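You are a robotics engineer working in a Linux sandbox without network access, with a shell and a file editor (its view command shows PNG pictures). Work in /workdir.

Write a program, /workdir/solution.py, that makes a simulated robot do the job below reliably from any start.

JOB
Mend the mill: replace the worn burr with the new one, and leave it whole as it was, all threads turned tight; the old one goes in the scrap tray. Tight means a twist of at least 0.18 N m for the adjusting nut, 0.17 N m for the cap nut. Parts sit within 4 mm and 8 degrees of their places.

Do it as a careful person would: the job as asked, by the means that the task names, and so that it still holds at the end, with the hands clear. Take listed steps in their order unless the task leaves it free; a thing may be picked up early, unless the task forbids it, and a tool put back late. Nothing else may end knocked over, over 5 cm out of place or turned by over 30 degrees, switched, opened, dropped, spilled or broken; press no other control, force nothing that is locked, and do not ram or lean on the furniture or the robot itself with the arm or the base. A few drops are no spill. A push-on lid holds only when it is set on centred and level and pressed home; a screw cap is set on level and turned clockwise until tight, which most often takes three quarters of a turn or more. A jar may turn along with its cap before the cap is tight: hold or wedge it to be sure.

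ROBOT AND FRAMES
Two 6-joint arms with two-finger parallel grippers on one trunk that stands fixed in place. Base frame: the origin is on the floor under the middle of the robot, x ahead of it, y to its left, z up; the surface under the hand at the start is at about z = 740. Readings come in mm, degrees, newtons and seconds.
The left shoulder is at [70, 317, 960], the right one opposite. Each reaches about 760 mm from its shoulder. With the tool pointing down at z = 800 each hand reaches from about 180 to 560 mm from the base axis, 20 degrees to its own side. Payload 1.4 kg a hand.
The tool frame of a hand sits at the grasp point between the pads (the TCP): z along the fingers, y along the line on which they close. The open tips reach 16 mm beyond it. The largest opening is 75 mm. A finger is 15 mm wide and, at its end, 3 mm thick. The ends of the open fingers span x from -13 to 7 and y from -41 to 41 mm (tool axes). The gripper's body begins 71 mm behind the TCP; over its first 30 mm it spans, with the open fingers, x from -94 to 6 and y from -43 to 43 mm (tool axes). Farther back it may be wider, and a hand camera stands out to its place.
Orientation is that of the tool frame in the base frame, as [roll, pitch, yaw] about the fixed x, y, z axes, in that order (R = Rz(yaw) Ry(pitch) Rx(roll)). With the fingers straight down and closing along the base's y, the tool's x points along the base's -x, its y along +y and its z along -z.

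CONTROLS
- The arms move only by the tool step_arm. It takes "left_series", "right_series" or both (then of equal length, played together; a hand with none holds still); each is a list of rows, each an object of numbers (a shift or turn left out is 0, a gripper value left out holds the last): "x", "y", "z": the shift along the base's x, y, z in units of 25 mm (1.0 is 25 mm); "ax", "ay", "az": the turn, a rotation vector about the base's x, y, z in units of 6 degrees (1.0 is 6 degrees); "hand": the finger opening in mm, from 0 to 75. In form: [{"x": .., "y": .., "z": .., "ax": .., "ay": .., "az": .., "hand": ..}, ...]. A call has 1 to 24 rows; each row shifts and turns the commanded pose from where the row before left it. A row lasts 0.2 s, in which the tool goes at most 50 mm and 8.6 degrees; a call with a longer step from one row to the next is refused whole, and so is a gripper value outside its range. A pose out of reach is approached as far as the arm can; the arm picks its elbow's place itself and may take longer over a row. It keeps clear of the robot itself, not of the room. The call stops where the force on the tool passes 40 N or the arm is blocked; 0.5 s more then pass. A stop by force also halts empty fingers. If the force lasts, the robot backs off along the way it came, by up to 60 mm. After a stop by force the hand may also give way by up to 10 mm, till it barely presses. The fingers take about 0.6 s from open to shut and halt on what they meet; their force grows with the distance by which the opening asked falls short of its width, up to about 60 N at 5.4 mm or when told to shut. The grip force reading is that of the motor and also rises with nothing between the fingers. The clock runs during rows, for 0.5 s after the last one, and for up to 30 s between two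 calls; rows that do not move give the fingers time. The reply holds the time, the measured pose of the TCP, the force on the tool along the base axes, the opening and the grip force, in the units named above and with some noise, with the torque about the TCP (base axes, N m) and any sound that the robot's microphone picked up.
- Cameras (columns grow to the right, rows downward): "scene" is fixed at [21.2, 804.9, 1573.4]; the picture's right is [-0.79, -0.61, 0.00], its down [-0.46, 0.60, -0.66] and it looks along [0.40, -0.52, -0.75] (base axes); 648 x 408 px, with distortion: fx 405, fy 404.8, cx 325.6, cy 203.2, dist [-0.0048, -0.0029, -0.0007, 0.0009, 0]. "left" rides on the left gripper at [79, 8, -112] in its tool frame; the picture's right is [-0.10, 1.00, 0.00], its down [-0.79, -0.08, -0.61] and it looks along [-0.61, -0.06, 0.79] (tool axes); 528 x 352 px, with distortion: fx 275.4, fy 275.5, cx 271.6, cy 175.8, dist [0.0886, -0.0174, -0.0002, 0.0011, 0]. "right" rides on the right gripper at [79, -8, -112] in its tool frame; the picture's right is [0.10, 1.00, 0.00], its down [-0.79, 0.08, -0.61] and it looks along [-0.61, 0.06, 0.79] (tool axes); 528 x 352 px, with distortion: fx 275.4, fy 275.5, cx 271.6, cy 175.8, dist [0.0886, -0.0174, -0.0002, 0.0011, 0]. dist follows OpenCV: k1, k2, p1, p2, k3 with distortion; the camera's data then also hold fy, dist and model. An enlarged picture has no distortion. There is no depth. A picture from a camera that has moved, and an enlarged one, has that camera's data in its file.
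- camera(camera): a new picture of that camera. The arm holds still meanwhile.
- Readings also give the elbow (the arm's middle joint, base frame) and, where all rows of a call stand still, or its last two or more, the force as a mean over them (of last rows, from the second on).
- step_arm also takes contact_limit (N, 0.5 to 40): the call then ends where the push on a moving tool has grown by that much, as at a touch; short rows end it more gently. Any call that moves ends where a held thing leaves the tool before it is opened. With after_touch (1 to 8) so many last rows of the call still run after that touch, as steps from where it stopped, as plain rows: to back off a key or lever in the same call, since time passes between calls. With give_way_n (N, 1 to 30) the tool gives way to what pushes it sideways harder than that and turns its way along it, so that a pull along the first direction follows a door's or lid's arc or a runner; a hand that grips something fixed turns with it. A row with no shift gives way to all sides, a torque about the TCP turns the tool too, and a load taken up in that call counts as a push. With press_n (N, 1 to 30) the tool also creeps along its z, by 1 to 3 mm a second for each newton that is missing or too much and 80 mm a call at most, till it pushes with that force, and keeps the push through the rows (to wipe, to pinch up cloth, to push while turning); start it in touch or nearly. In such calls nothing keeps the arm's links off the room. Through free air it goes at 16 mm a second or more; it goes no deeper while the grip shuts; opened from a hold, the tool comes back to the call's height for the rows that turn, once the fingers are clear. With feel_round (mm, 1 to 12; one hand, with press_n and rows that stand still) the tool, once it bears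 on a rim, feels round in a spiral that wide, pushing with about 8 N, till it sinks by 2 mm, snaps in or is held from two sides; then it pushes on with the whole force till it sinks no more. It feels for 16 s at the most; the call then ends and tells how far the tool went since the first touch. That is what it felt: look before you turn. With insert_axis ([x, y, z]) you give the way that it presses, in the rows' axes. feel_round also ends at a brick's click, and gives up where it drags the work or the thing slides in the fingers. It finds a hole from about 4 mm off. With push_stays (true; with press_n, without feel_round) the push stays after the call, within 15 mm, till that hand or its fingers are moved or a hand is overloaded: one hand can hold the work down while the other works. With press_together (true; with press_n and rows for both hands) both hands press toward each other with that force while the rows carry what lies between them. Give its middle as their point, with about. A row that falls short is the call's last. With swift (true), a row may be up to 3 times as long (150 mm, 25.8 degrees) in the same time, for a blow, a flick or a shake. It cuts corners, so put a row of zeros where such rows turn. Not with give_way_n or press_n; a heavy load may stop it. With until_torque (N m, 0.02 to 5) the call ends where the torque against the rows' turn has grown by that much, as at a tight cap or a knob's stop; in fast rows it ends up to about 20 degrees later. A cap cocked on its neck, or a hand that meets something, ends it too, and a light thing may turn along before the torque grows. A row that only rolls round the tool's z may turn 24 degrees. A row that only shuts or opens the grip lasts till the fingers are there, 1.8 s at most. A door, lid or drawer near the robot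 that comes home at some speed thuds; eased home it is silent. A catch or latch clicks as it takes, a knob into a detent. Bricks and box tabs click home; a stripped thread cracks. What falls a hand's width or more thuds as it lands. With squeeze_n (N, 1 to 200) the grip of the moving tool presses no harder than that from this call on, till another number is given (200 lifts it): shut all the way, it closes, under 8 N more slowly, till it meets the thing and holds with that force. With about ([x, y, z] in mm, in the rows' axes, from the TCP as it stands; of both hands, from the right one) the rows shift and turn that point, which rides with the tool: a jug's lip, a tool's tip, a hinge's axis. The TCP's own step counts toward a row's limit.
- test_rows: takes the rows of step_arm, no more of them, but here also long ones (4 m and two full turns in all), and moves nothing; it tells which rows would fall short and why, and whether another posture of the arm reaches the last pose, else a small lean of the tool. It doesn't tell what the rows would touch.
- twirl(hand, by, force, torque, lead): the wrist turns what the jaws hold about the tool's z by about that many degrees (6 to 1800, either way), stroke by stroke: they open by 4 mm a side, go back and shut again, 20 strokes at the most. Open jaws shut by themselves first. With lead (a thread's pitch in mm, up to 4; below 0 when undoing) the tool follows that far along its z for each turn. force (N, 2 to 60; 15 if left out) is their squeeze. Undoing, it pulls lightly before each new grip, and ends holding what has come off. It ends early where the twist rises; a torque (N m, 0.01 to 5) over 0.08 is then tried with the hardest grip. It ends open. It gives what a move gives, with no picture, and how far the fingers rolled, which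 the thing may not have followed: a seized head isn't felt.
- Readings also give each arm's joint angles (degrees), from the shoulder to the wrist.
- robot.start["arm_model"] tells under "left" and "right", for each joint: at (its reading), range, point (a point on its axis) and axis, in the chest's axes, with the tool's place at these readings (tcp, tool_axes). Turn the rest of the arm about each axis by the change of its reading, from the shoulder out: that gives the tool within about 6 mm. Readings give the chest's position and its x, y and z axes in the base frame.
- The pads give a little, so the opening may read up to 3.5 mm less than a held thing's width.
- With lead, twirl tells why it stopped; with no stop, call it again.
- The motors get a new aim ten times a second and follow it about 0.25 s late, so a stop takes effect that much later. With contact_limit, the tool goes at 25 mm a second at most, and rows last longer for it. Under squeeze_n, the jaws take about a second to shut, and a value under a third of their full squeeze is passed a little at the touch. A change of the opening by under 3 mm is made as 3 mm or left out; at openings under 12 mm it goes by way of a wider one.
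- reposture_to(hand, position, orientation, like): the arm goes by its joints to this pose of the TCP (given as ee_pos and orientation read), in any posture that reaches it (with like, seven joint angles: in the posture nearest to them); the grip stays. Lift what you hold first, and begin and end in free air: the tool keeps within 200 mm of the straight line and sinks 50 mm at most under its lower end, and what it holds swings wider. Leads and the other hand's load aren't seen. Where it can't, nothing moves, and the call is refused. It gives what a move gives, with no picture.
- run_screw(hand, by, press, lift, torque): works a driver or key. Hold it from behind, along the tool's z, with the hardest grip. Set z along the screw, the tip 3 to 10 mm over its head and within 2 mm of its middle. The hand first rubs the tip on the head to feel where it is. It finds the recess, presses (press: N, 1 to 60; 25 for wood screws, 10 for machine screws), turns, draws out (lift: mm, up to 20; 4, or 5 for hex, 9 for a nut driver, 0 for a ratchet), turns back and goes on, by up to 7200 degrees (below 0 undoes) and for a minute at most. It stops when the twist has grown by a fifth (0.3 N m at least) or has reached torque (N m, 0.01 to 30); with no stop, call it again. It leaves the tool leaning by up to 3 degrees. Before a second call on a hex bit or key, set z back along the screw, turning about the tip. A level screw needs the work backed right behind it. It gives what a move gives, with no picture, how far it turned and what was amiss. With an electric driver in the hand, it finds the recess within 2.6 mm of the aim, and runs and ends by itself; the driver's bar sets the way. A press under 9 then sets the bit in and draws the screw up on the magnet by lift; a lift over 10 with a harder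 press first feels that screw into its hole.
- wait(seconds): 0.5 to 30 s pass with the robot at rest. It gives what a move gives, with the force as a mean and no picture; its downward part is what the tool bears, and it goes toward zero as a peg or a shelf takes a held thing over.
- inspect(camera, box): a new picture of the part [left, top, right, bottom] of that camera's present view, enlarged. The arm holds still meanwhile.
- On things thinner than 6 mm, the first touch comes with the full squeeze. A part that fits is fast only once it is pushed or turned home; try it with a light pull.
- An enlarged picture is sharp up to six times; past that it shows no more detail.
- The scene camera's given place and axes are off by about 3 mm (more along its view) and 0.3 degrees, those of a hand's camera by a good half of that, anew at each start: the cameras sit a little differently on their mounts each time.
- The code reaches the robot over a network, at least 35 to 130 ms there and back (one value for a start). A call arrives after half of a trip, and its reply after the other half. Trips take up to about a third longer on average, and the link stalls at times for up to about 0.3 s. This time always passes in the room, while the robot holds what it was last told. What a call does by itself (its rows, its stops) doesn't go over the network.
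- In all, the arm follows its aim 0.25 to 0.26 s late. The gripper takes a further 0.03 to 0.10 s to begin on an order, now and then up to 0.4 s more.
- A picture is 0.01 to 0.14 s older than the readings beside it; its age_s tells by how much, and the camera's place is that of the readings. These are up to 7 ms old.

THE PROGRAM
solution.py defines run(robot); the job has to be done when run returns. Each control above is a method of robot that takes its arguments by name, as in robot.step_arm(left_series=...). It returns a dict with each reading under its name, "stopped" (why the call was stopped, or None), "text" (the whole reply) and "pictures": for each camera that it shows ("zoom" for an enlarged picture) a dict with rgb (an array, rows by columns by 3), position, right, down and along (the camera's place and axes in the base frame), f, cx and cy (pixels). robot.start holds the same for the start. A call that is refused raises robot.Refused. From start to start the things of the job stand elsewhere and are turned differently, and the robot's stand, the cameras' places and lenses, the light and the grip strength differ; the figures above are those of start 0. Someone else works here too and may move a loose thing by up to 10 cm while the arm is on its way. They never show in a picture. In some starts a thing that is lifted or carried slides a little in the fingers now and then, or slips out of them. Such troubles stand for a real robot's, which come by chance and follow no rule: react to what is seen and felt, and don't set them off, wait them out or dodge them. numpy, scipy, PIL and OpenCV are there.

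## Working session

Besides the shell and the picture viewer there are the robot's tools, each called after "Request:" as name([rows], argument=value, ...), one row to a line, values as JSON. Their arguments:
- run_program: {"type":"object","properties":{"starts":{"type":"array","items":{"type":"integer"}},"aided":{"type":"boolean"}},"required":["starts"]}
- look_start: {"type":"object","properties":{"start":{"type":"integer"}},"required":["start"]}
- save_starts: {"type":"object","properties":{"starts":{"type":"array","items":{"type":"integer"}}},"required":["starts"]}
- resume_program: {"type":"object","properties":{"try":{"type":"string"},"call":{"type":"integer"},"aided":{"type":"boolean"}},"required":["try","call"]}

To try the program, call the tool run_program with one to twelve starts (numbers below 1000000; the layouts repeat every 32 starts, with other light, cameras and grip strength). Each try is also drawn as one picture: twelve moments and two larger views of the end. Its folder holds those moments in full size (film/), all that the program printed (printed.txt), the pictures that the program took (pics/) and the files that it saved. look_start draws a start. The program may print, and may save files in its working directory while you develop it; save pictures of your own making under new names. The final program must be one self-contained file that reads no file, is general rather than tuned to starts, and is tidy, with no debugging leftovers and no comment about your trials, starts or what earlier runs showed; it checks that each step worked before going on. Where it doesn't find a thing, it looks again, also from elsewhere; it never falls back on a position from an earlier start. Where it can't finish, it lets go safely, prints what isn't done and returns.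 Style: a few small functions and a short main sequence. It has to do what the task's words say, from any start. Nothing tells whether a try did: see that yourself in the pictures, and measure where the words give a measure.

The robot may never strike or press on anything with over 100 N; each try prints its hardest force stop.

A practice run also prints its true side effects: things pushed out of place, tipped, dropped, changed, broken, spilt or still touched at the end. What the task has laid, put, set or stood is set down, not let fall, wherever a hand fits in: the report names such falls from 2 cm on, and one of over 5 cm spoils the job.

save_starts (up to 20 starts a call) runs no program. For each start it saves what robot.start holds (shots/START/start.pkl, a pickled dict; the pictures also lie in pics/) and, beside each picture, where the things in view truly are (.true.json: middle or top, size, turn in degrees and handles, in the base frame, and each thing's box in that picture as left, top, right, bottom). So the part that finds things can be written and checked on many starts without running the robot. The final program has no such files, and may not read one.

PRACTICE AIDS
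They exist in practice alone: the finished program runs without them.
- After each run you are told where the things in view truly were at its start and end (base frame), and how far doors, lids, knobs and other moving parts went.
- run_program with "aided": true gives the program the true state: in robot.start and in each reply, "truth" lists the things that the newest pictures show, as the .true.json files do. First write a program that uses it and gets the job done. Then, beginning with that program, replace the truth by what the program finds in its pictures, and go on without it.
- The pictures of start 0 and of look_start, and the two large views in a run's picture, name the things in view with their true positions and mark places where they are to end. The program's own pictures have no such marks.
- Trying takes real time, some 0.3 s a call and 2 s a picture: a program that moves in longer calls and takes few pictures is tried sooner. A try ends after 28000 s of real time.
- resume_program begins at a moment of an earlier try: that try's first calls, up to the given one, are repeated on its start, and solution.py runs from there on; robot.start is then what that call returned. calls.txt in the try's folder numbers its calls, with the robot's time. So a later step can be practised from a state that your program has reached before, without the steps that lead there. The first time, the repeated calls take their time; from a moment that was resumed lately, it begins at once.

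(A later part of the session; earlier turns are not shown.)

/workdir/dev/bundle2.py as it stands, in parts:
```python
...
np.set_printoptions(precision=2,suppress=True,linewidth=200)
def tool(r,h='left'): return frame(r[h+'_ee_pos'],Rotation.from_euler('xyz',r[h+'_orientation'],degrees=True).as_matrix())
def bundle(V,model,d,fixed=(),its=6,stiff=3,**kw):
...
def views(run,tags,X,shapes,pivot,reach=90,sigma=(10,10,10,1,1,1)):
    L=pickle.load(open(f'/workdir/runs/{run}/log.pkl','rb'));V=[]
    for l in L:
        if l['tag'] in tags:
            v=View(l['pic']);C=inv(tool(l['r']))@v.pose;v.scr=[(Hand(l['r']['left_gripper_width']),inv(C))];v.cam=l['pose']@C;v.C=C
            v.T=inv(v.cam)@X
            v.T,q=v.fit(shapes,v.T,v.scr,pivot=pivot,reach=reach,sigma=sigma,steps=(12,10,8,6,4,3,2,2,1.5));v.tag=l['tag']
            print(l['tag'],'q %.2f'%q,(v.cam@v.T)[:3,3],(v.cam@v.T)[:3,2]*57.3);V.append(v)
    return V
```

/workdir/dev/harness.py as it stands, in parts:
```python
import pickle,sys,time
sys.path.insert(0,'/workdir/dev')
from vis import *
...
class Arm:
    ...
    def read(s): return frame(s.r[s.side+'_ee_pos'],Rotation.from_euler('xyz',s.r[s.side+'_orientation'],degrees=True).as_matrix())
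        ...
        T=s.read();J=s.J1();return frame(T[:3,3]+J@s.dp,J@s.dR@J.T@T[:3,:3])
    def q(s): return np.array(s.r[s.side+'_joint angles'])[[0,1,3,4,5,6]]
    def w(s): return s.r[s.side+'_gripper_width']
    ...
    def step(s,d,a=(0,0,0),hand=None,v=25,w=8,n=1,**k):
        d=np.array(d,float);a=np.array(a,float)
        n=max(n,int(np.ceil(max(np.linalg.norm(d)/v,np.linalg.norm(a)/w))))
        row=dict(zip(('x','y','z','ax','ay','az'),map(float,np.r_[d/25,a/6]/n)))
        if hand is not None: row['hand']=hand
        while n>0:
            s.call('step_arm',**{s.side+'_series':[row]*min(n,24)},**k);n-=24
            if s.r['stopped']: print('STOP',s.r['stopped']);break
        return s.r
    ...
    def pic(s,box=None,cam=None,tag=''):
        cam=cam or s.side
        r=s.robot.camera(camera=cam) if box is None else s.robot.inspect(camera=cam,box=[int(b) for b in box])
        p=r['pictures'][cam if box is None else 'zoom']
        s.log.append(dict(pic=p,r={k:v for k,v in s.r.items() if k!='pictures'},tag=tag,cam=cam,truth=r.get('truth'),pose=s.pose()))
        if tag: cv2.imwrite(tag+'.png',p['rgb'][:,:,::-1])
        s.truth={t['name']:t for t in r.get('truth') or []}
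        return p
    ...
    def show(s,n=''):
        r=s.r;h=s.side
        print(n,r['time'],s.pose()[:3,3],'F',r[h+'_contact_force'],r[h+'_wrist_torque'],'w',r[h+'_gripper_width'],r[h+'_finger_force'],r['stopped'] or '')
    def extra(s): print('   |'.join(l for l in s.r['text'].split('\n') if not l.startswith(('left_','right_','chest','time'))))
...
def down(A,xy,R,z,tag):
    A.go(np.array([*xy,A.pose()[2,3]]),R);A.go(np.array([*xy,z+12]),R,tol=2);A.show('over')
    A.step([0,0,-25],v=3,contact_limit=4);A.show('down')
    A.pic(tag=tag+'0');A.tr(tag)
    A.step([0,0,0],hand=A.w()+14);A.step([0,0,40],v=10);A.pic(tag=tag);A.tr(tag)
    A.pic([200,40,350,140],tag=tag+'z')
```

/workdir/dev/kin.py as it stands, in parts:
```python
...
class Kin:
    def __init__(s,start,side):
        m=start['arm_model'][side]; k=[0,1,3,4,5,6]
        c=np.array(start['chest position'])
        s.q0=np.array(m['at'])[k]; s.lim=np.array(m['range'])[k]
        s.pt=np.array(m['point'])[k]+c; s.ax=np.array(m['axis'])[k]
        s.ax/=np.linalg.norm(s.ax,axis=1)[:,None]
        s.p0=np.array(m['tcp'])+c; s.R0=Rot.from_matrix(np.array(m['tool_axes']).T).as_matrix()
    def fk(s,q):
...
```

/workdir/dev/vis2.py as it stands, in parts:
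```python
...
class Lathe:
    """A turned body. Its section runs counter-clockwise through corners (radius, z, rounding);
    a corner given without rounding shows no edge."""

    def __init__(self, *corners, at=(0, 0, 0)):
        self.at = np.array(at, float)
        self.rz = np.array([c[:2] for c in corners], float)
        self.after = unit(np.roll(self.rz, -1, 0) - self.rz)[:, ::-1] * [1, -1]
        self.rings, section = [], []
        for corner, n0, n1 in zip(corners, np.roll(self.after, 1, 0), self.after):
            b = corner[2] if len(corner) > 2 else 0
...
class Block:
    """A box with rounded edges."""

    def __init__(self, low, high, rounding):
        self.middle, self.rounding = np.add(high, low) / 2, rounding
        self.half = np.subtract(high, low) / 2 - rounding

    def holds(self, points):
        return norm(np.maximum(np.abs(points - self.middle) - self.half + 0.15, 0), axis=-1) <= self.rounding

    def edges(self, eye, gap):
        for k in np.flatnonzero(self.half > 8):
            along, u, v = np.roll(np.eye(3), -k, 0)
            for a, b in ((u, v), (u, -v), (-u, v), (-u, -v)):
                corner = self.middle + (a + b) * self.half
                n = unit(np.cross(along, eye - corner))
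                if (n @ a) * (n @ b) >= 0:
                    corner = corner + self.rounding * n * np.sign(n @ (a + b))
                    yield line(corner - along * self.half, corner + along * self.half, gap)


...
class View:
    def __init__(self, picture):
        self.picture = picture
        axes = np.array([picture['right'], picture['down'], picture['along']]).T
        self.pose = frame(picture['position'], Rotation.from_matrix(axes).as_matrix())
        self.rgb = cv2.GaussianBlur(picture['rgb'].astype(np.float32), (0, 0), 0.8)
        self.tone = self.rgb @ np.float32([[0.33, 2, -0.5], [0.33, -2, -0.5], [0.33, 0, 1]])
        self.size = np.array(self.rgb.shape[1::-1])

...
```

View /tmp/m.png

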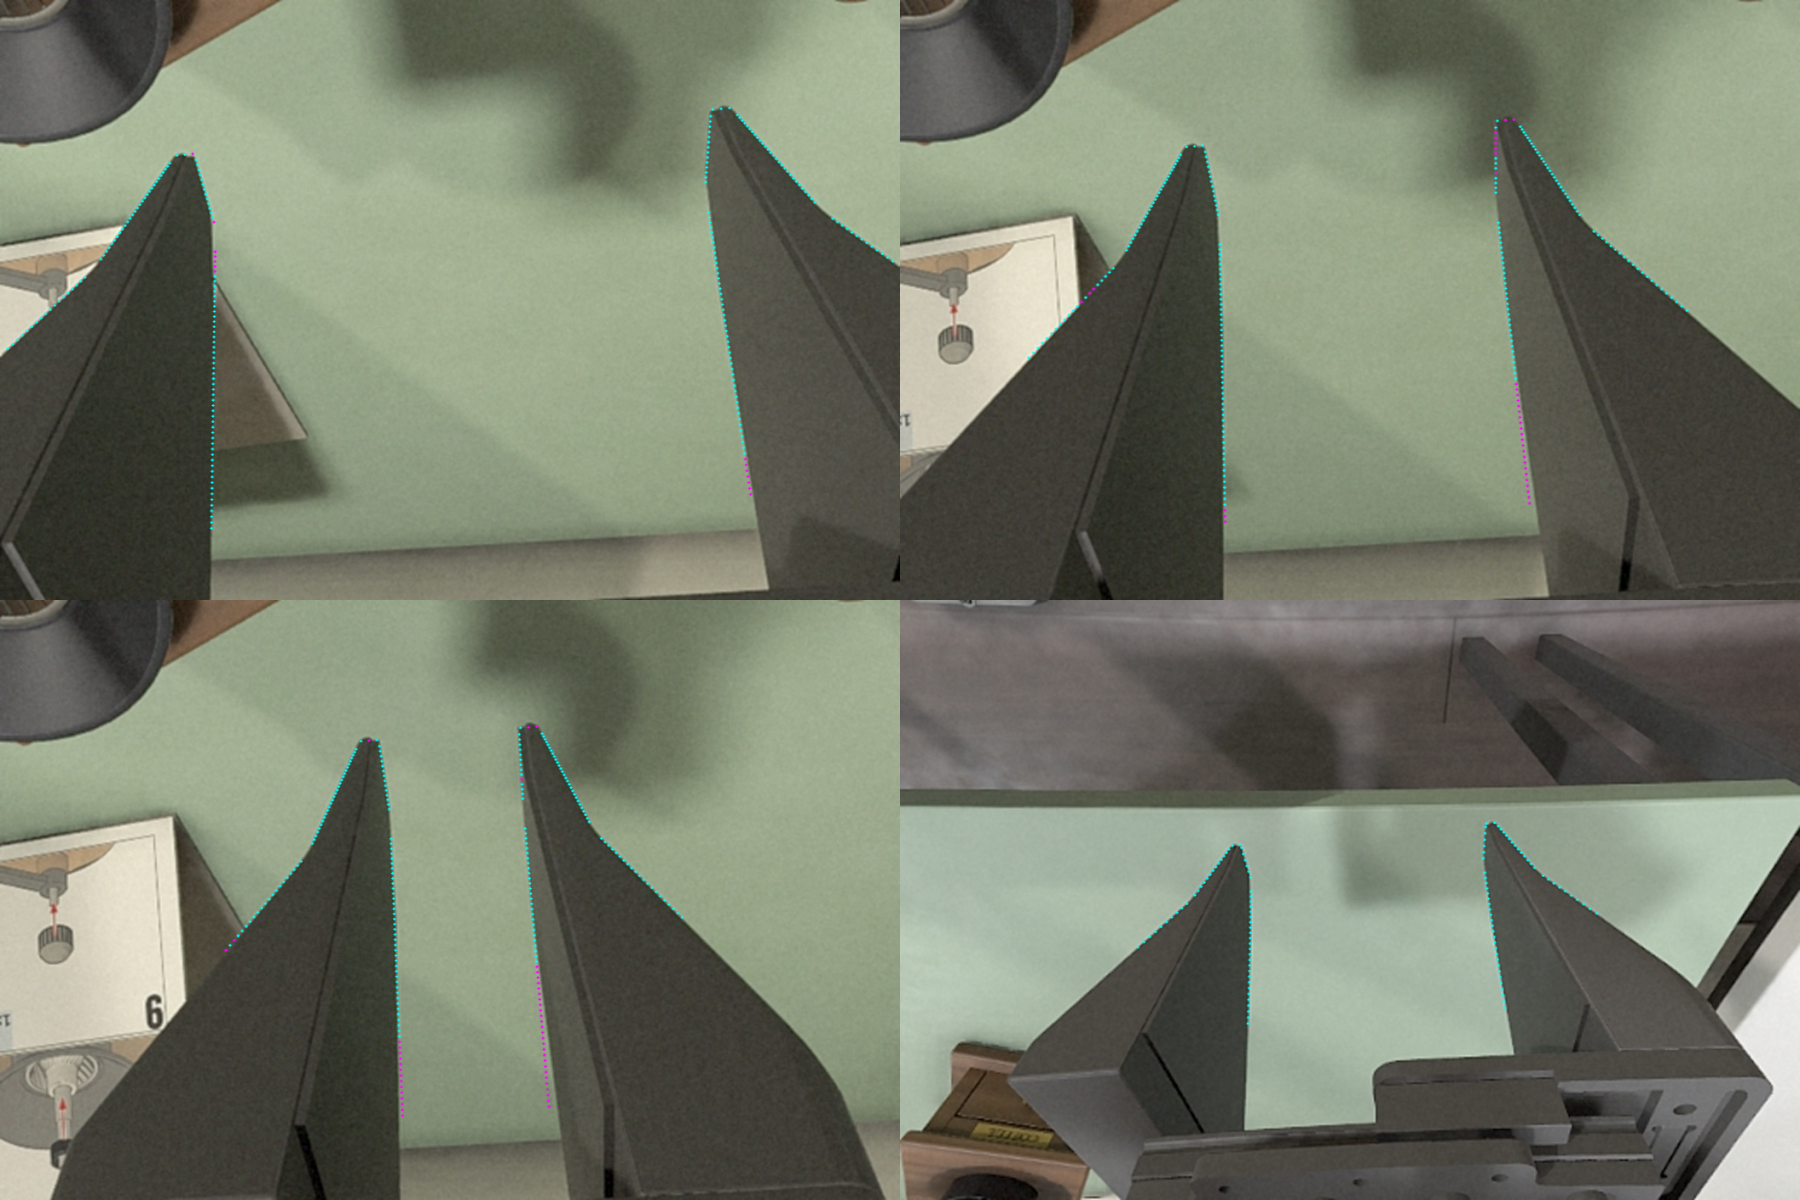

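```bash
cd /workdir; cat > dev/core.py <<'E'
"""Replaces the worn burr of a coffee mill."""
from collections import namedtuple

import cv2
import numpy as np
from numpy.linalg import inv, norm
from scipy.spatial.transform import Rotation

UP = np.array([0, 0, 1.0])
TABLE = 740.0
PINCH = np.array([-0.5, 0, 12])  # where the fingertips take a part, in the tool frame


class Trouble(Exception):
    pass


# ---------------------------------------------------------------- geometry

def turn(vector):
    return cv2.Rodrigues(np.radians(np.array(vector, float)))[0]


def turn_of(R):
    return np.degrees(Rotation.from_matrix(R).as_rotvec())


def frame(place=(0, 0, 0), R=np.eye(3)):
    T = np.eye(4)
    T[:3, :3], T[:3, 3] = R, place
    return T


def apply(T, points):
    return np.asarray(points, float) @ T[:3, :3].T + T[:3, 3]


def unit(v):
    return v / np.maximum(norm(v, axis=-1, keepdims=True), 1e-9)


def difference(A, B):
    """The shift and the turn that take pose B to pose A."""
    return np.r_[A[:3, 3] - B[:3, 3], turn_of(A[:3, :3] @ B[:3, :3].T)]


def raised(T, height):
    return frame(height * UP) @ T


def pinch(point, heading, lean):
    """The hand's pose with its fingertips at a point, leaning ahead from straight down."""
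    R = turn(heading * UP) @ turn([0, 180 - lean, 0])
    return frame(point - R @ PINCH, R)


# ---------------------------------------------------------------- shapes

def line(a, b, gap):
    count = max(2, int(norm(b - a) / gap))
    return a + np.linspace(0.08, 0.92, count)[:, None] * (b - a), np.tile(unit(b - a), (count, 1))


class Lathe:
    """A turned body. Its section runs counter-clockwise through corners (radius, z, rounding);
    a corner given without a rounding shows no edge."""

    def __init__(self, *corners, at=(0, 0, 0)):
        self.at, self.corners = np.array(at, float), np.array([c[:2] for c in corners], float)
        self.foot = self.corners[:, 1].min()
        normals = unit(np.roll(self.corners, -1, 0) - self.corners)[:, ::-1] * [1, -1]
        self.rings, section = [], []
        for corner, before, after in zip(corners, np.roll(normals, 1, 0), normals):
            rounding = sum(corner[2:])
            centre = corner[:2] - rounding * (before + after) / (1 + before @ after)
            section += [centre + rounding * unit(n) for n in np.linspace(before, after, 5)]
            if corner[2:]:
                self.rings.append((centre, rounding, unit(before + after), unit(before + after) @ after))
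        section = np.int32((np.array(section) - [0, self.foot]) * 10 + [0.5, 5.5])
        solid = cv2.fillPoly(np.zeros(section.max(0)[::-1] + 5, np.uint8), [section], 1)
        self.solid = cv2.erode(solid, np.ones((5, 5))) > 0

    def holds(self, points):
        x, y, z = np.moveaxis(points - self.at, -1, 0)
        rows, columns = self.solid.shape
        return self.solid[np.int32(np.clip((z - self.foot) * 10 + 5.5, 0, rows - 1)),
                          np.int32(np.minimum(np.hypot(x, y) * 10 + 0.5, columns - 1))]

    def edges(self, eye, gap):
        eye = eye - self.at
        for (r, z), rounding, middle, spread in self.rings:
            a = np.linspace(0, 2 * np.pi, max(12, int(2 * np.pi * r / gap)), endpoint=False)
            out = np.c_[np.cos(a), np.sin(a), 0 * a]
            n = unit(np.c_[eye[2] - z + 0 * a, r - out @ eye])
            n *= np.sign(n @ middle)[:, None]
            rim = n @ middle > spread
            n[~rim] = middle
            points = self.at + out * (r + rounding * n[:, :1]) + UP * (z + rounding * n[:, 1:])
            shows = rim | (rounding < 0.7)
            yield points[shows], np.cross(UP, out)[shows]
        for (r0, z0), (r1, z1) in zip(self.corners, self.corners[1:]):
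            if z1 - z0 >= 3:
                c = (r0 + (r1 - r0) / (z1 - z0) * (eye[2] - z0)) / np.hypot(*eye[:2])
                for side in (1, -1) if abs(c) < 0.9 else ():
                    a = np.arctan2(eye[1], eye[0]) + side * np.arccos(c)
                    out = np.array([np.cos(a), np.sin(a), 0])
                    yield line(self.at + r0 * out + z0 * UP, self.at + r1 * out + z1 * UP, gap)


class Block:
    """A box with rounded edges."""

    def __init__(self, low, high, rounding):
        self.middle, self.rounding = np.add(high, low) / 2, rounding
        self.half = np.subtract(high, low) / 2 - rounding

    def holds(self, points):
        return norm(np.maximum(np.abs(points - self.middle) - self.half + 0.15, 0), axis=-1) <= self.rounding

    def edges(self, eye, gap):
        for k in np.flatnonzero(self.half > 8):
            along, u, v = np.roll(np.eye(3), -k, 0)
            for a, b in ((u, v), (u, -v), (-u, v), (-u, -v)):
                corner = self.middle + (a + b) * self.half
                n = unit(np.cross(along, eye - corner))
                if (n @ a) * (n @ b) >= 0:
                    corner = corner + self.rounding * n * np.sign(n @ (a + b))
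                    yield line(corner - along * self.half, corner + along * self.half, gap)


class Gripper:
    """The fingers at some opening, as their own camera sees them; swollen by a margin in what they hide."""
    OUTLINE = np.array([(5.4, 16.1, -30), (5.4, 8, -11.4), (5.4, 3.1, 15.8), (5.4, 0.3, 15.8), (-8.1, 0.3, 15.8),
                        (-36.2, 0.3, -25)])

    def __init__(self, opening, margin=0.8):
        self.half, self.margin = opening / 2, margin

    def holds(self, points):
        x, y, z, m = points[..., 0], np.abs(points[..., 1]) - self.half, points[..., 2], self.margin
        thickness = np.interp(z, (-50, -11.4, 15.8), (26, 8, 3.1))
        finger = (z < 15.8 + m) & (x < 5.4 + m) & (x > 0.69 * z - 19 - m) & (y > -m) & (y < thickness + m)
        return finger | ((z < -55) & (x < 10))

    def edges(self, eye, gap):
        for side in (1, -1):
            path = (self.OUTLINE + [0, self.half, 0]) * [1, side, 1]
            yield from (line(a, b, gap) for a, b in zip(path, path[1:]))


MILL = [Block((-68.1, -68.1, 1.3), (68.1, 68.1, 12.3), 0.6), Block((-53.5, -53.5, 5), (53.5, 53.5, 69), 1),
        Block((-59.9, -59.9, 67), (59.9, 59.9, 75.3), 2.5),
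        Lathe((0, 76), (30, 76), (30, 92), (46, 107), (49.05, 107.2, 1), (49.05, 110, 1), (0, 110)),
        Lathe((0, 110), (5, 110), (5, 123, 0), (4, 124), (4, 151, 0), (3, 152), (3, 164, 0), (2, 165, 0), (0, 165))]
TIP = 165.0  # the height of the shaft's end

Part = namedtuple('Part', 'name shapes seat hold width squeeze pitch', defaults=(0,))
BURR_SHAPES = [Lathe((5.5, 0), (15, 0, 0.3), (15, 2.5), (9.3, 15.3), (9, 15.8), (9, 25.8, 1), (5.5, 25.8, 0))]
NEW = Part('new burr', BURR_SHAPES, 78, 21.5, 18, 20)
WORN = Part('worn burr', BURR_SHAPES, 78, 21.5, 18, 20)
SPACER = Part('spacer', [Lathe((5.5, 0, 0), (9, 0, 0.9), (9, 9, 0.9), (5.5, 9, 0))], 104, 6, 18, 20)
NUT = Part('adjusting nut', [Lathe((5.5, 0), (16.1, 0.4, 0), (16.1, 8.5), (16, 8.8), (16, 10, 0.8), (5.5, 10, 0))],
           113, 6, 32, 30, 1.5)
COVER = Part('cover', [Lathe((4.6, 0), (48, 0), (49, 1.3, 0), (22.05, 19.1, 0), (11.05, 19.1, 0), (11.05, 30.8, 0.9),
                             (4.6, 30.8, 0))], 110, 26, 22, 30)
CRANK = Part('crank', [Lathe((4.5, 0), (10, 0, 0.8), (10, 12, 0.8), (4.5, 12, 0)), Block((8, -5.9, 6.7), (86, 5.9, 11), 0.8),
                       Lathe((0, 6), (8.8, 6), (8.8, 11), (7.5, 12), (12.85, 24.3, 10), (12.85, 34.4, 10), (8.5, 40.8, 2),
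                             (0, 40.8), at=(86, 0, 0))], 141, 6.5, 20, 50)
CAP = Part('cap nut', [Lathe((0, 0), (12, 0.2, 0), (12, 13, 0), (9.05, 16.8, 0), (4, 19.2, 0), (0, 19.5))], 153, 8, 24, 30, 1)


# ---------------------------------------------------------------- seeing

Fit = namedtuple('Fit', 'pose quality change spread')


class View:
    """A picture and the pose of the camera that took it. Screens are (shapes, pose) pairs that hide things."""

    def __init__(self, picture, correction=np.eye(4)):
        axes = Rotation.from_matrix(np.array([picture['right'], picture['down'], picture['along']]).T).as_matrix()
        self.picture, self.screens = picture, []
        self.pose = correction @ frame(picture['position'], axes)
        self.rgb = cv2.GaussianBlur(picture['rgb'].astype(np.float32), (0, 0), 0.8)
        self.tone = self.rgb @ np.float32([[0.33, 2, -0.5], [0.33, -2, -0.5], [0.33, 0, 1]])
        self.size = np.array(self.rgb.shape[1::-1])

    def pixels(self, points):
        p, c = self.picture, apply(inv(self.pose), points)
        x, y = np.moveaxis(c[..., :2] / np.maximum(c[..., 2:], 1), -1, 0)
        k1, k2, p1, p2, _ = p.get('dist', np.zeros(5))
        r = np.minimum(x * x + y * y, 2)
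        g = 1 + r * (k1 + r * k2)
        x, y = x * g + 2 * p1 * x * y + p2 * (r + 2 * x * x), y * g + p1 * (r + 2 * y * y) + 2 * p2 * x * y
        return np.stack([p['f'] * x + p['cx'], p.get('fy', p['f']) * y + p['cy']], -1)

    def shows(self, points, screens=()):
        pixels = self.pixels(points)
        seen = ((pixels > 3) & (pixels < self.size - 4)).all(-1)
        rays = points[seen][:, None] + unit(self.pose[:3, 3] - points[seen])[:, None] * np.geomspace(0.6, 150, 50)[:, None]
        hidden = np.zeros(len(rays), bool)
        for shapes, T in [*self.screens, *screens]:
            local = apply(inv(T), rays)
            hidden |= np.any([shape.holds(local) for shape in shapes], (0, 2))
        seen[seen] = ~hidden
        return seen

    def outline(self, shapes, T):
        """The edge points of the shapes that show at pose T, their pixels, and the edges' normals there."""
        eye = apply(inv(T), self.pose[:3, 3])
        edges = [edge for shape in shapes for edge in shape.edges(eye, 3.5 * norm(eye) / self.picture['f'])]
        points, along = map(np.vstack, zip(*edges))
        seen = self.shows(apply(T, points), [(shapes, T)])
        points, along = points[seen], along[seen]
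        pixels = self.pixels(apply(T, points))
        return points, pixels, unit(self.pixels(apply(T, points + 0.1 * along)) - pixels)[:, ::-1] * [1, -1]

    def nearest_edges(self, pixels, normals, span):
        """How far along each normal the picture has an edge, and how clear that edge is (0 to 1)."""
        d = np.arange(-span - 1, span + 1.1, 0.5)
        n = normals[:, None]
        at = pixels[:, None] + n * d[:, None]
        step = sum(sample(self.tone, at + 0.8 * n + beside) - sample(self.tone, at - 0.8 * n + beside)
                   for beside in np.multiply.outer((-1.5, 0, 1.5), n[..., ::-1] * [1, -1]))
        g = norm(step, axis=-1) / 3 / (sample(self.tone, at)[..., 0].mean(1, keepdims=True) + 25)
        peaks = (g[:, 1:-1] >= g[:, :-2]) & (g[:, 1:-1] > g[:, 2:])
        best = np.argmax(peaks * g[:, 1:-1] * np.exp(-(d[1:-1] / span) ** 2), 1) + 1
        a, b, c = (g[np.arange(len(g)), best + k] for k in (-1, 0, 1))
        return d[best] + np.clip((a - c) / np.minimum(a - 2 * b + c, -1e-6), -2, 2) / 4, peaks.any(1) * b * b / (b * b + 0.01)

    def best_shift(self, pixels, normals, reach):
        """The shift, up to reach pixels, that lays the most outline points on edges that run their way."""
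        stride = max(1, reach / 18)
        tone = cv2.GaussianBlur(self.tone, (0, 0), stride / 2)
        light = 80 * (cv2.blur(tone[..., 0], (7, 7))[..., None] + 25) / stride
        steps = np.arange(-reach, reach + 0.1, stride)
        shifts = np.stack(np.meshgrid(steps, steps), -1).reshape(-1, 2)
        gx, gy = (sample(cv2.Sobel(tone, -1, k, 1 - k, ksize=5) / light, pixels + shifts[:, None]) for k in (1, 0))
        nx, ny = normals[:, :1], normals[:, 1:]
        match = np.maximum(norm(gx * nx + gy * ny, axis=-1) - norm(gx * ny - gy * nx, axis=-1), 0)
        return shifts[np.argmax((match / (match + 0.08)).mean(1))]

    def fit(self, shapes, guess, spread, pivot=(0, 0, 0), reach=0):
        """Moves the shapes from a guessed pose onto the picture's edges. Spread is the guess's covariance:
        shifts and turns about the pivot, in the shapes' own axes."""
        def pose(change):
            return guess @ frame(pivot + change[:3], turn(change[3:])) @ frame(np.negative(pivot))

        change, trust = np.zeros(6), inv(spread)
        for span in [reach] * (reach > 8) + [8, 6, 4, 3, 2, 2, 1.5, 1.5]:
            points, pixels, normals = self.outline(shapes, pose(change))
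            if len(points) < 15:
                return Fit(guess, 0, np.zeros(6), spread)
            J = np.array([((self.pixels(apply(pose(change + e / 100), points)) - pixels) * normals).sum(1) * 100
                          for e in np.eye(6)]).T
            if span > 8:
                offsets, clear, scale = normals @ self.best_shift(pixels, normals, span), np.ones(len(J)), 2
            else:
                (offsets, clear), scale = self.nearest_edges(pixels, normals, span), max(0.5, span / 3)
            step = np.zeros(6)
            for width in scale * np.array([3, 1.5, 1, 1, 1]):
                weights = clear / (1 + ((offsets - J @ step) / width) ** 2) * min(1, 40 / len(J)) * 4
                after = inv(J.T @ (weights[:, None] * J) + trust)
                step = after @ (J.T @ (weights * offsets) - trust @ change)
            change = change + step
        on_edge = (clear > 0.25) & (np.abs(offsets - J @ step) < 1.2)
        self.last = dict(u=pixels, ok=on_edge)
        return Fit(pose(change), on_edge.mean(), change, after)


def sample(image, pixels):
    x, y = np.moveaxis(np.float32(pixels), -1, 0)
    return cv2.remap(image, x, y, cv2.INTER_LINEAR, borderMode=cv2.BORDER_REPLICATE)


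def give(shift, tilt, yaw=None):
    """A covariance of poses from their likely errors in mm and degrees."""
    return np.diag(np.square([*np.broadcast_to(shift, 3), tilt, tilt, tilt if yaw is None else yaw]))


# ---------------------------------------------------------------- the arm

class Arm:
    """One arm. It learns from its camera how far its readings are off, and moves by true poses."""
    JOINTS = [0, 1, 3, 4, 5, 6]

    def __init__(self, robot, side):
        self.robot, self.side, self.reading = robot, side, robot.start
        model, chest = robot.start['arm_model'][side], np.array(robot.start['chest position'])
        self.zero, self.range, points, axes = (np.array(model[key])[self.JOINTS] for key in ('at', 'range', 'point', 'axis'))
        self.points, self.axes = points + chest, unit(axes)
        self.tool = frame(model['tcp'] + chest, Rotation.from_matrix(np.transpose(model['tool_axes'])).as_matrix())
        # The errors: joint offsets, joint play, and shifts of the base and of the tool.
        self.errors, self.spread = np.zeros(18), np.diag(np.square([3.0] * 6 + [0.15] * 6 + [4.0] * 6))
        self.mount = np.eye(4)
        self.wide = View(robot.start['pictures'][side], inv(self.read_pose()))

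    def __getitem__(self, name):
        return np.array(self.reading[f'{self.side}_{name}'])

    def read_pose(self):
        return frame(self['ee_pos'], Rotation.from_euler('xyz', self['orientation'], degrees=True).as_matrix())

    def chain(self, joints, errors):
        """The hand's pose at these joint readings, and how it shifts and turns with each joint."""
        T, points, axes = frame(errors[12:15]), [], []
        for point, axis, angle in zip(self.points, self.axes, joints - self.zero + errors[:6] + errors[6:12]):
            points.append(apply(T, point))
            axes.append(T[:3, :3] @ axis)
            R = turn(axis * angle)
            T = T @ frame(point - R @ point, R)
        T = T @ self.tool @ frame(errors[15:])
        return T, np.c_[np.radians(np.cross(axes, T[:3, 3] - points)), axes].T

    def solve(self, pose, joints, errors):
        """The joint readings for a pose, found from those given; None where it is out of reach."""
        for _ in range(25):
            T, J = self.chain(joints, errors)
            miss = difference(pose, T)
            if norm(miss) < 0.02:
                return joints
            step = np.linalg.solve(J.T @ J + 0.002 * np.eye(6), J.T @ miss)
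            joints = joints + step * min(1, 25 / np.abs(step).max())
        return None

    def joints(self):
        rough = self['joint angles'][self.JOINTS]
        T, J = self.chain(rough, np.zeros(18))
        return rough + np.linalg.solve(J.T @ J + 0.002 * np.eye(6), J.T @ difference(self.read_pose(), T))

    def pose(self):
        return self.chain(self.joints(), self.errors)[0]

    def call(self, control, **arguments):
        self.reading = getattr(self.robot, control)(**arguments)
        return self.reading

    def play(self, rows, opening=None, **options):
        """Runs rows of shifts (mm) and turns (degrees); tells why they stopped, if they did."""
        grip = {} if opening is None else {'hand': float(opening)}
        rows = [dict(zip(('x', 'y', 'z', 'ax', 'ay', 'az'), (row / np.repeat([25, 6], 3)).tolist()), **grip) for row in rows]
        for k in range(0, len(rows), 24):
            if self.call('step_arm', **{f'{self.side}_series': rows[k:k + 24]}, **options)['stopped']:
                return self.reading['stopped']

    def follow(self, poses, **options):
        """One row for each true pose."""
        joints = self.joints()
        aims = [self.read_pose()]
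        for pose in poses:
            joints = self.solve(pose, joints, self.errors)
            if joints is None:
                raise Trouble(f'the {self.side} arm cannot reach {pose[:3, 3].round()}')
            aims.append(self.chain(joints, np.zeros(18))[0])
        return self.play([difference(b, a) for a, b in zip(aims, aims[1:])], **options)

    def go(self, pose, speed=25, within=None, **options):
        """Goes straight to a true pose, at so many mm a row; with within, corrects till it is that near."""
        for attempt in range(8 if within else 1):
            now = self.pose()
            way = difference(pose, now)
            if attempt and norm(way[:3]) < within and norm(way[3:]) < within:
                break
            way *= 0.8 if attempt else 1
            count = int(max(norm(way[:3]) / speed, norm(way[3:]) / 7.5)) + 1
            stopped = self.follow([frame(now[:3, 3] + w[:3], turn(w[3:]) @ now[:3, :3])
                                   for w in np.linspace(0, way, count + 1)[1:]], **options)
            if stopped:
                return stopped

    def grip(self, opening, squeeze=30):
        self.play([np.zeros(6)], opening, squeeze_n=squeeze)

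    def look(self, point=None, radius=0):
        """A picture from the hand's camera; with a point, enlarged to that radius around it."""
        if point is None:
            picture = self.call('camera', camera=self.side)['pictures'][self.side]
        else:
            point = apply(inv(self.pose() @ self.mount), point)
            half = np.array([1.5, 1]) * np.clip(radius * self.wide.picture['f'] / norm(point - self.wide.pose[:3, 3]), 30, 170)
            middle = np.clip(self.wide.pixels(point), half, self.wide.size - half)
            box = np.int32(np.r_[middle - half, middle + half]).tolist()
            picture = self.call('inspect', camera=self.side, box=box)['pictures']['zoom']
        view = View(picture, self.pose() @ self.mount @ inv(self.read_pose()))
        view.screens.append(([Gripper(self['gripper_width'])], self.pose()))
        return view

    def find_mount(self, view):
        """Corrects the camera's place on the hand by where the fingers show."""
        fit = view.fit([Gripper(self['gripper_width'], -1)], np.eye(4), give(2.5, 0.1), reach=10)
        if fit.quality > 0.8:
            self.mount = inv(fit.pose)
        return fit.quality > 0.8

    def calibrate(self, view, shapes, T, pivot=(0, 0, 130), reach=12):
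        """Corrects the arm's errors by where the view shows shapes that are known to be at pose T."""
        spread = self.spread.copy()
        spread[6:12], spread[:, 6:12] = 0, 0
        spread[6:12, 6:12] = np.eye(6) * 0.15 ** 2
        hand, J = self.chain(self.joints(), self.errors)
        H = np.hstack([J, J, np.eye(6, 3), np.eye(6, 3) @ hand[:3, :3]])
        H[:3] += np.radians(np.cross(H[3:].T, apply(T, pivot) - hand[:3, 3])).T
        H = -np.kron(np.eye(2), T[:3, :3].T) @ H
        expected = H @ spread @ H.T + give(0.2, 0.03)
        fit = view.fit(shapes, T, expected, pivot, reach)
        if fit.quality > 0.5:
            gain = spread @ H.T @ inv(expected)
            play = self.errors[6:12].copy()
            self.errors[6:12] = 0
            self.errors += gain @ (fit.change + H[:, 6:12] @ play)
            self.spread = spread - gain @ (expected - fit.spread) @ gain.T
            view.pose = T @ inv(fit.pose) @ view.pose
            view.screens = [(screen, T @ inv(fit.pose) @ pose) for screen, pose in view.screens]
        return fit
E
cat > dev/tools.py <<'E'
import pickle,sys,os,time
import numpy as np,cv2
np.set_printoptions(precision=2,suppress=True,linewidth=220)
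def draw(v,k=2):
    im=cv2.resize(v.picture['rgb'][:,:,::-1],None,fx=k,fy=k,interpolation=cv2.INTER_CUBIC);im=(255*(im/255.)**.75).astype(np.uint8)
    for L in getattr(v,'all',[]):
        for u,ok in zip(L['u'],L['ok']):
            cv2.circle(im,tuple(np.int32(((u+.5)*k-.5)*16)),18,(255,255,0) if ok else (255,0,255),-1,cv2.LINE_AA,4)
    return im
def hook(S):
    """keep every fit's points on the view, for drawing"""
    old=S.View.fit
    def fit(self,*a,**k):
        self.last=None;f=old(self,*a,**k)
        if self.last: self.all=getattr(self,'all',[])+[self.last]
        return f
    S.View.fit=fit
def save(v,name): cv2.imwrite(name+'.png',draw(v))
class Proxy:
    """robot wrapper: keeps truth, lets a resumed run have the layout's start"""
    def __init__(s,robot,shot=None):
        s.robot=robot;s.start=robot.start;s.truth={};s.n=0;s.last=None
        if shot is not None: s.start=pickle.load(open(f'/workdir/shots/{shot}/start.pkl','rb'))
    def __getattr__(s,name):
        if name=='Refused': return s.robot.Refused
        def f(**k):
            r=getattr(s.robot,name)(**k);s.n+=1;s.last=r
            for t in r.get('truth') or []: s.truth[t['name']]=t
            if r.get('stopped'): print('   STOP',r['stopped'][:110])
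            ex=[l for l in r['text'].split('\n') if any(w in l.lower() for w in('sound','heard','click','thud','crack'))]
            if ex: print('   SOUND',ex)
            return r
        return f
    def tr(s,n):
        t=s.truth.get(n);return t and (t['centre'],t['yaw'],t['tilt'],t['foot_top_z'])
def show(A,n=''):
    print(n,'#%d'%A.robot.n,A.pose()[:3,3],'F',A['contact_force'],A['wrist_torque'],'w',A['gripper_width'],A['finger_force'])
def sheet(V,out='/tmp/m.png',cols=3,w=640):
    a=[cv2.resize(draw(v),(w,w*2//3),interpolation=cv2.INTER_AREA) for v in V]
    while len(a)%cols:a.append(a[0]*0)
    cv2.imwrite(out,np.vstack([np.hstack(a[i:i+cols]) for i in range(0,len(a),cols)]))
E
cat > solution.py <<'E'
import sys;sys.path.insert(0,'/workdir/dev')
import core;from core import *;from tools import *
hook(core)
def run(robot):
    robot=Proxy(robot,14);A=Arm(robot,'left');print(A.find_mount(A.wide),A.mount[:3,3])
    M=frame([427,182,740],turn([0,0,-64]));m=M[:3,3];y0=-18
    A.call('wait',seconds=.5)
    for k,(yaw,lean,z,off) in enumerate([(0,15,200,0),(0,15,200,0),(50,15,190,0),(-50,15,190,0),(0,0,200,40),(0,25,190,0),(0,15,190,0)]):
        A.go(pinch(m+[off,0,z],y0+yaw,lean),opening=40);v=A.look();f=A.calibrate(v,MILL,M,reach=30 if k==0 else 12);print(k,'q %.2f'%f.quality,f.change,np.sqrt(np.diag(f.spread)));save(v,'c%d'%k)
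    print(A.errors)
    v=A.look(m+[0,0,130],55);f=A.calibrate(v,MILL,M);print('zoom q %.2f'%f.quality,f.change,np.sqrt(np.diag(f.spread)));save(v,'cz')
    P=NEW;X=frame([417,31,740]);hd=-40
    A.go(pinch(X[:3,3]+[0,0,190],hd,15),opening=34)
    for z in(60,35):
        A.go(pinch(X[:3,3]+[0,0,z],hd,15),within=2);v=A.look(X[:3,3]+[0,0,13],26 if z<50 else 32);f=v.fit(P.shapes,X,give(5,.5,.01),(0,0,13),reach=60);X=f.pose;print('burr',f.quality,X[:3,3],X[:3,2]*57.3);save(v,'b%d'%z)
    G=pinch(X[:3,3]+[0,0,P.hold],hd,15);A.go(G,speed=6,within=.7);show(A,'at');print(difference(G,A.pose()))
    v=A.look(X[:3,3]+[0,0,13],24);f=v.fit(P.shapes,X,give(2,.5,.01),(0,0,13),reach=15);X=f.pose;print('burr',f.quality,X[:3,3],X[:3,2]*57.3);save(v,'b0')
    A.grip(0,P.squeeze);show(A,'gripped');H=inv(A.pose())@X;print('held',apply(H,[0,0,P.hold]))
    A.go(raised(A.pose(),40),speed=6)
    def held(tag):
        nonlocal H
        X=A.pose()@H;v=A.look(apply(X,[0,0,13]),24);f=v.fit(P.shapes,X,give(1.5,2,.01),(0,0,P.hold),reach=15);H=inv(A.pose())@f.pose
        print('  held q %.2f'%f.quality,f.change,apply(H,[0,0,P.hold]),np.sqrt(np.diag(f.spread)));save(v,tag)
    held('h0')
    A.go(pinch(X[:3,3]+[0,0,205],hd,15));A.go(pinch(m+[0,0,205],y0,15));held('h1')
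    def mill(tag):
        v=A.look(m+[0,0,130],50);v.screens.append((P.shapes,A.pose()@H));f=A.calibrate(v,MILL,M);print('  mill q %.2f'%f.quality,f.change);save(v,tag)
    def aim(z):
        X=A.pose()@H;a=np.cross(X[:3,2],UP);R=turn(np.degrees(a))@X[:3,:3]
        return frame(m+[0,0,z],R)@inv(H)
    def rep(n):
        X=A.pose()@H;print(n,'foot',X[:3,3]-m,'tilt',X[:2,2]*57.3,'F',A['contact_force'],robot.tr('burr'),'#',robot.n)
    mill('m0');A.go(aim(169),speed=5,within=.5);mill('m1');rep('over');A.go(aim(169),speed=5,within=.5);rep('over')
    for z in range(162,70,-7):
        A.go(aim(max(z,76)),speed=3);mill('m_%d'%z);held('h_%d'%z);rep(z)
E
```

```text
(no output)
```

Request:
resume_program(try="011_start14", call=1116, aided=true)

```text
start 14: the program crashed; ended at 1162 s after 3 calls; force stops 0; side effects: none; picture: runs/012_start14/film.png
truly, at the start (base frame, mm): coffee mill middle [427.0, 182.0, 822.0], turned -64.0 degrees; grounds drawer middle [412.0, 175.0, 772.0], turned -64.0 degrees; burr middle [417.0, 31.0, 753.0], turned -149.0 degrees; copper hopper cover middle [427.0, 182.0, 865.0], turned -64.0 degrees; crank handle middle [446.0, 142.0, 901.0], turned -64.0 degrees; cap nut middle [427.0, 182.0, 903.0], turned -64.0 degrees; scrap top [524.0, -142.0, 744.0], turned 93.0 degrees; scrap tray middle [524.0, -142.0, 751.0], turned 93.0 degrees; leaflet middle [731.0, -34.0, 873.0], turned -83.0 degrees
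truly, at the end (base frame, mm): coffee mill middle [427.0, 182.0, 822.0], turned -64.0 degrees; grounds drawer middle [413.0, 175.0, 772.0], turned -64.0 degrees; grinding ring middle [428.0, 182.0, 824.0], turned -64.0 degrees; burr middle [417.0, 31.0, 753.0], turned -149.0 degrees; copper hopper cover middle [281.0, 436.0, 755.0], turned -16.0 degrees; crank handle middle [454.0, 415.0, 760.0], turned 20.0 degrees; adjusting nut middle [341.0, 391.0, 745.0], turned -60.0 degrees; worn burr middle [304.0, 257.0, 753.0], turned -46.0 degrees; scrap top [524.0, -142.0, 744.0], turned 93.0 degrees; scrap tray middle [524.0, -142.0, 751.0], turned 93.0 degrees; leaflet middle [731.0, -34.0, 873.0], turned -83.0 degrees
True [-1.48 -0.56  0.74]
Traceback (most recent call last):
  File "solution.py", line 9, in run
    A.go(pinch(m+[off,0,z],y0+yaw,lean),opening=40);v=A.look();f=A.calibrate(v,MILL,M,reach=30 if k==0 else 12);print(k,'q %.2f'%f.quality,f.change,np.sqrt(np.diag(f.spread)));save(v,'c%d'%k)
                                                      ~~~~~~^^
  File "/workdir/dev/core.py", line 384, in look
    view = View(picture, self.pose() @ self.mount @ inv(self.read_pose()))
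                         ~~~~~~~~~^^
  File "/workdir/dev/core.py", line 332, in pose
    return self.chain(self.joints(), self.errors)[0]
                      ~~~~~~~~~~~^^
  File "/workdir/dev/core.py", line 327, in joints
    rough = self['joint angles'][self.JOINTS]
            ~~~~^^^^^^^^^^^^^^^^
  File "/workdir/dev/core.py", line 299, in __getitem__
    return np.array(self.reading[f'{self.side}_{name}'])
                    ~~~~~~~~~~~~^^^^^^^^^^^^^^^^^^^^^^^
KeyError: 'left_joint angles'
```

```bash
cd /workdir; python3 - <<'E'
s=open('dev/core.py').read()
s=s.replace("""        self.reading = getattr(self.robot, control)(**arguments)
        return self.reading""","""        reply = getattr(self.robot, control)(**arguments)
        self.reading = {**self.reading, **reply}
        return reply""")
open('dev/core.py','w').write(s)
E
echo "    print(list(robot.camera(camera='left').keys()))" >> solution.py
```

```text
(no output)
```

Request:
resume_program(try="011_start14", call=1116, aided=true)

```text
start 14: the program ran to its end; ended at 1238 s after 96 calls; force stops 0; side effects: ml burr is still touched; picture: runs/013_start14/film.png
truly, at the start (base frame, mm): coffee mill middle [427.0, 182.0, 822.0], turned -64.0 degrees; grounds drawer middle [412.0, 175.0, 772.0], turned -64.0 degrees; burr middle [417.0, 31.0, 753.0], turned -149.0 degrees; copper hopper cover middle [427.0, 182.0, 865.0], turned -64.0 degrees; crank handle middle [446.0, 142.0, 901.0], turned -64.0 degrees; cap nut middle [427.0, 182.0, 903.0], turned -64.0 degrees; scrap top [524.0, -142.0, 744.0], turned 93.0 degrees; scrap tray middle [524.0, -142.0, 751.0], turned 93.0 degrees; leaflet middle [731.0, -34.0, 873.0], turned -83.0 degrees
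truly, at the end (base frame, mm): coffee mill middle [427.0, 182.0, 822.0], turned -64.0 degrees; grounds drawer middle [413.0, 175.0, 772.0], turned -64.0 degrees; grinding ring middle [428.0, 182.0, 824.0], turned -64.0 degrees; burr middle [427.0, 182.0, 831.0], turned -126.0 degrees; copper hopper cover middle [281.0, 436.0, 755.0], turned -16.0 degrees; crank handle middle [454.0, 415.0, 760.0], turned 20.0 degrees; worn burr middle [304.0, 257.0, 753.0], turned -46.0 degrees; scrap top [524.0, -142.0, 744.0], turned 93.0 degrees; scrap tray middle [524.0, -142.0, 751.0], turned 93.0 degrees; leaflet middle [731.0, -34.0, 873.0], turned -83.0 degrees
q 0.75 [ 0.28  0.69  0.06  0.1   0.13 -0.  ] [-0.35  0.48 12.79] [0.13 0.12 0.17 0.24 0.25 0.01]
127 foot [  0.32   0.29 126.38] tilt [ 0.26 -0.08] F [ 4.  -1.3  0.5] ([427.0, 182.0, 879.0], -127.0, 0, [866.0, 892.0]) # 71
  mill q 0.95 [-0.11  0.13 -0.34 -0.02  0.02  0.03]
  held q 0.67 [-0.53 -0.47  0.32 -0.14 -0.15 -0.  ] [-0.33 -0.22 12.46] [0.15 0.13 0.18 0.26 0.26 0.01]
120 foot [ -0.52  -0.08 121.54] tilt [-0.06  0.03] F [0.4 1.  0.3] ([427.0, 182.0, 874.0], -127.0, 0, [861.0, 887.0]) # 74
  mill q 0.94 [ 0.37 -0.16 -0.33  0.02  0.03 -0.08]
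  held q 0.70 [ 0.12  0.89  0.2  -0.27 -0.43  0.  ] [ 0.09  0.53 12.15] [0.15 0.14 0.19 0.26 0.28 0.01]
113 foot [ -0.32   0.54 114.47] tilt [-0.56  0.16] F [-2.1  0.9  1.2] ([427.0, 182.0, 866.0], -127.0, 0, [853.0, 879.0]) # 77
  mill q 0.95 [-0.24  0.04 -0.   -0.04 -0.01  0.07]
  held q 0.71 [ 0.11 -0.18 -0.04  0.06  0.19  0.  ] [-0.09  0.47 12.24] [0.14 0.13 0.18 0.24 0.25 0.01]
106 foot [ -0.74   0.1  105.36] tilt [ 0.18 -0.05] F [-5.9  3.5 -0.9] ([427.0, 182.0, 857.0], -127.0, 1, [844.0, 870.0]) # 80
  mill q 0.96 [ 0.07 -0.    0.21  0.03 -0.02  0.01]
  held q 0.76 [-0.6  -0.01  0.26 -0.14 -0.16 -0.  ] [ 0.29  0.07 11.87] [0.13 0.12 0.18 0.19 0.2  0.01]
99 foot [-0.91  0.09 99.24] tilt [ 0.39 -0.13] F [0.2 0.5 0.6] ([427.0, 182.0, 851.0], -127.0, 1, [838.0, 864.0]) # 83
  mill q 0.97 [-0.28  0.17  0.19  0.03  0.01  0.03]
  held q 0.63 [ 0.07 -0.2   0.35 -0.03 -0.14  0.  ] [ 0.02 -0.04 11.58] [0.15 0.14 0.2  0.23 0.26 0.01]
92 foot [-0.78  0.09 92.51] tilt [-0.21  0.03] F [0.2 0.7 1.5] ([427.0, 182.0, 844.0], -127.0, 1, [831.0, 857.0]) # 86
  mill q 0.99 [-0.3   0.33 -0.19 -0.02 -0.01  0.08]
  held q 0.55 [ 0.41 -0.48 -1.02  0.18 -0.55  0.  ] [-0.34 -0.14 12.71] [0.15 0.14 0.2  0.25 0.28 0.01]
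85 foot [ 0.13  0.1  82.82] tilt [-0.49 -0.41] F [-0.3  0.2  0.6] ([427.0, 182.0, 835.0], -127.0, 1, [822.0, 849.0]) # 89
  mill q 0.94 [-0.2  -0.19  0.01 -0.05 -0.01  0.03]
  held q 0.38 [ 2.49 -1.36  0.83  0.33  1.09  0.  ] [-3.24  0.42 12.54] [0.21 0.21 0.28 0.44 0.39 0.01]
78 foot [ 2.33 -0.72 79.61] tilt [ 0.86 -0.24] F [-0.8 -0.8  0.5] ([427.0, 182.0, 831.0], -127.0, 1, [818.0, 845.0]) # 92
  mill q 0.90 [ 0.11  0.02 -0.03  0.04  0.01 -0.01]
  held q 0.42 [ 2.18 -1.87 -2.61  3.23  1.97 -0.  ] [-5.37  0.39 15.78] [0.19 0.18 0.24 0.4  0.48 0.01]
71 foot [ 3.88 -1.05 77.11] tilt [ 2.86 -2.13] F [ 2.7 -1.   5.2] ([427.0, 182.0, 831.0], -126.0, 0, [818.0, 844.0]) # 95
['stopped', 'text', 'taken', 'truth', 'pictures']
```

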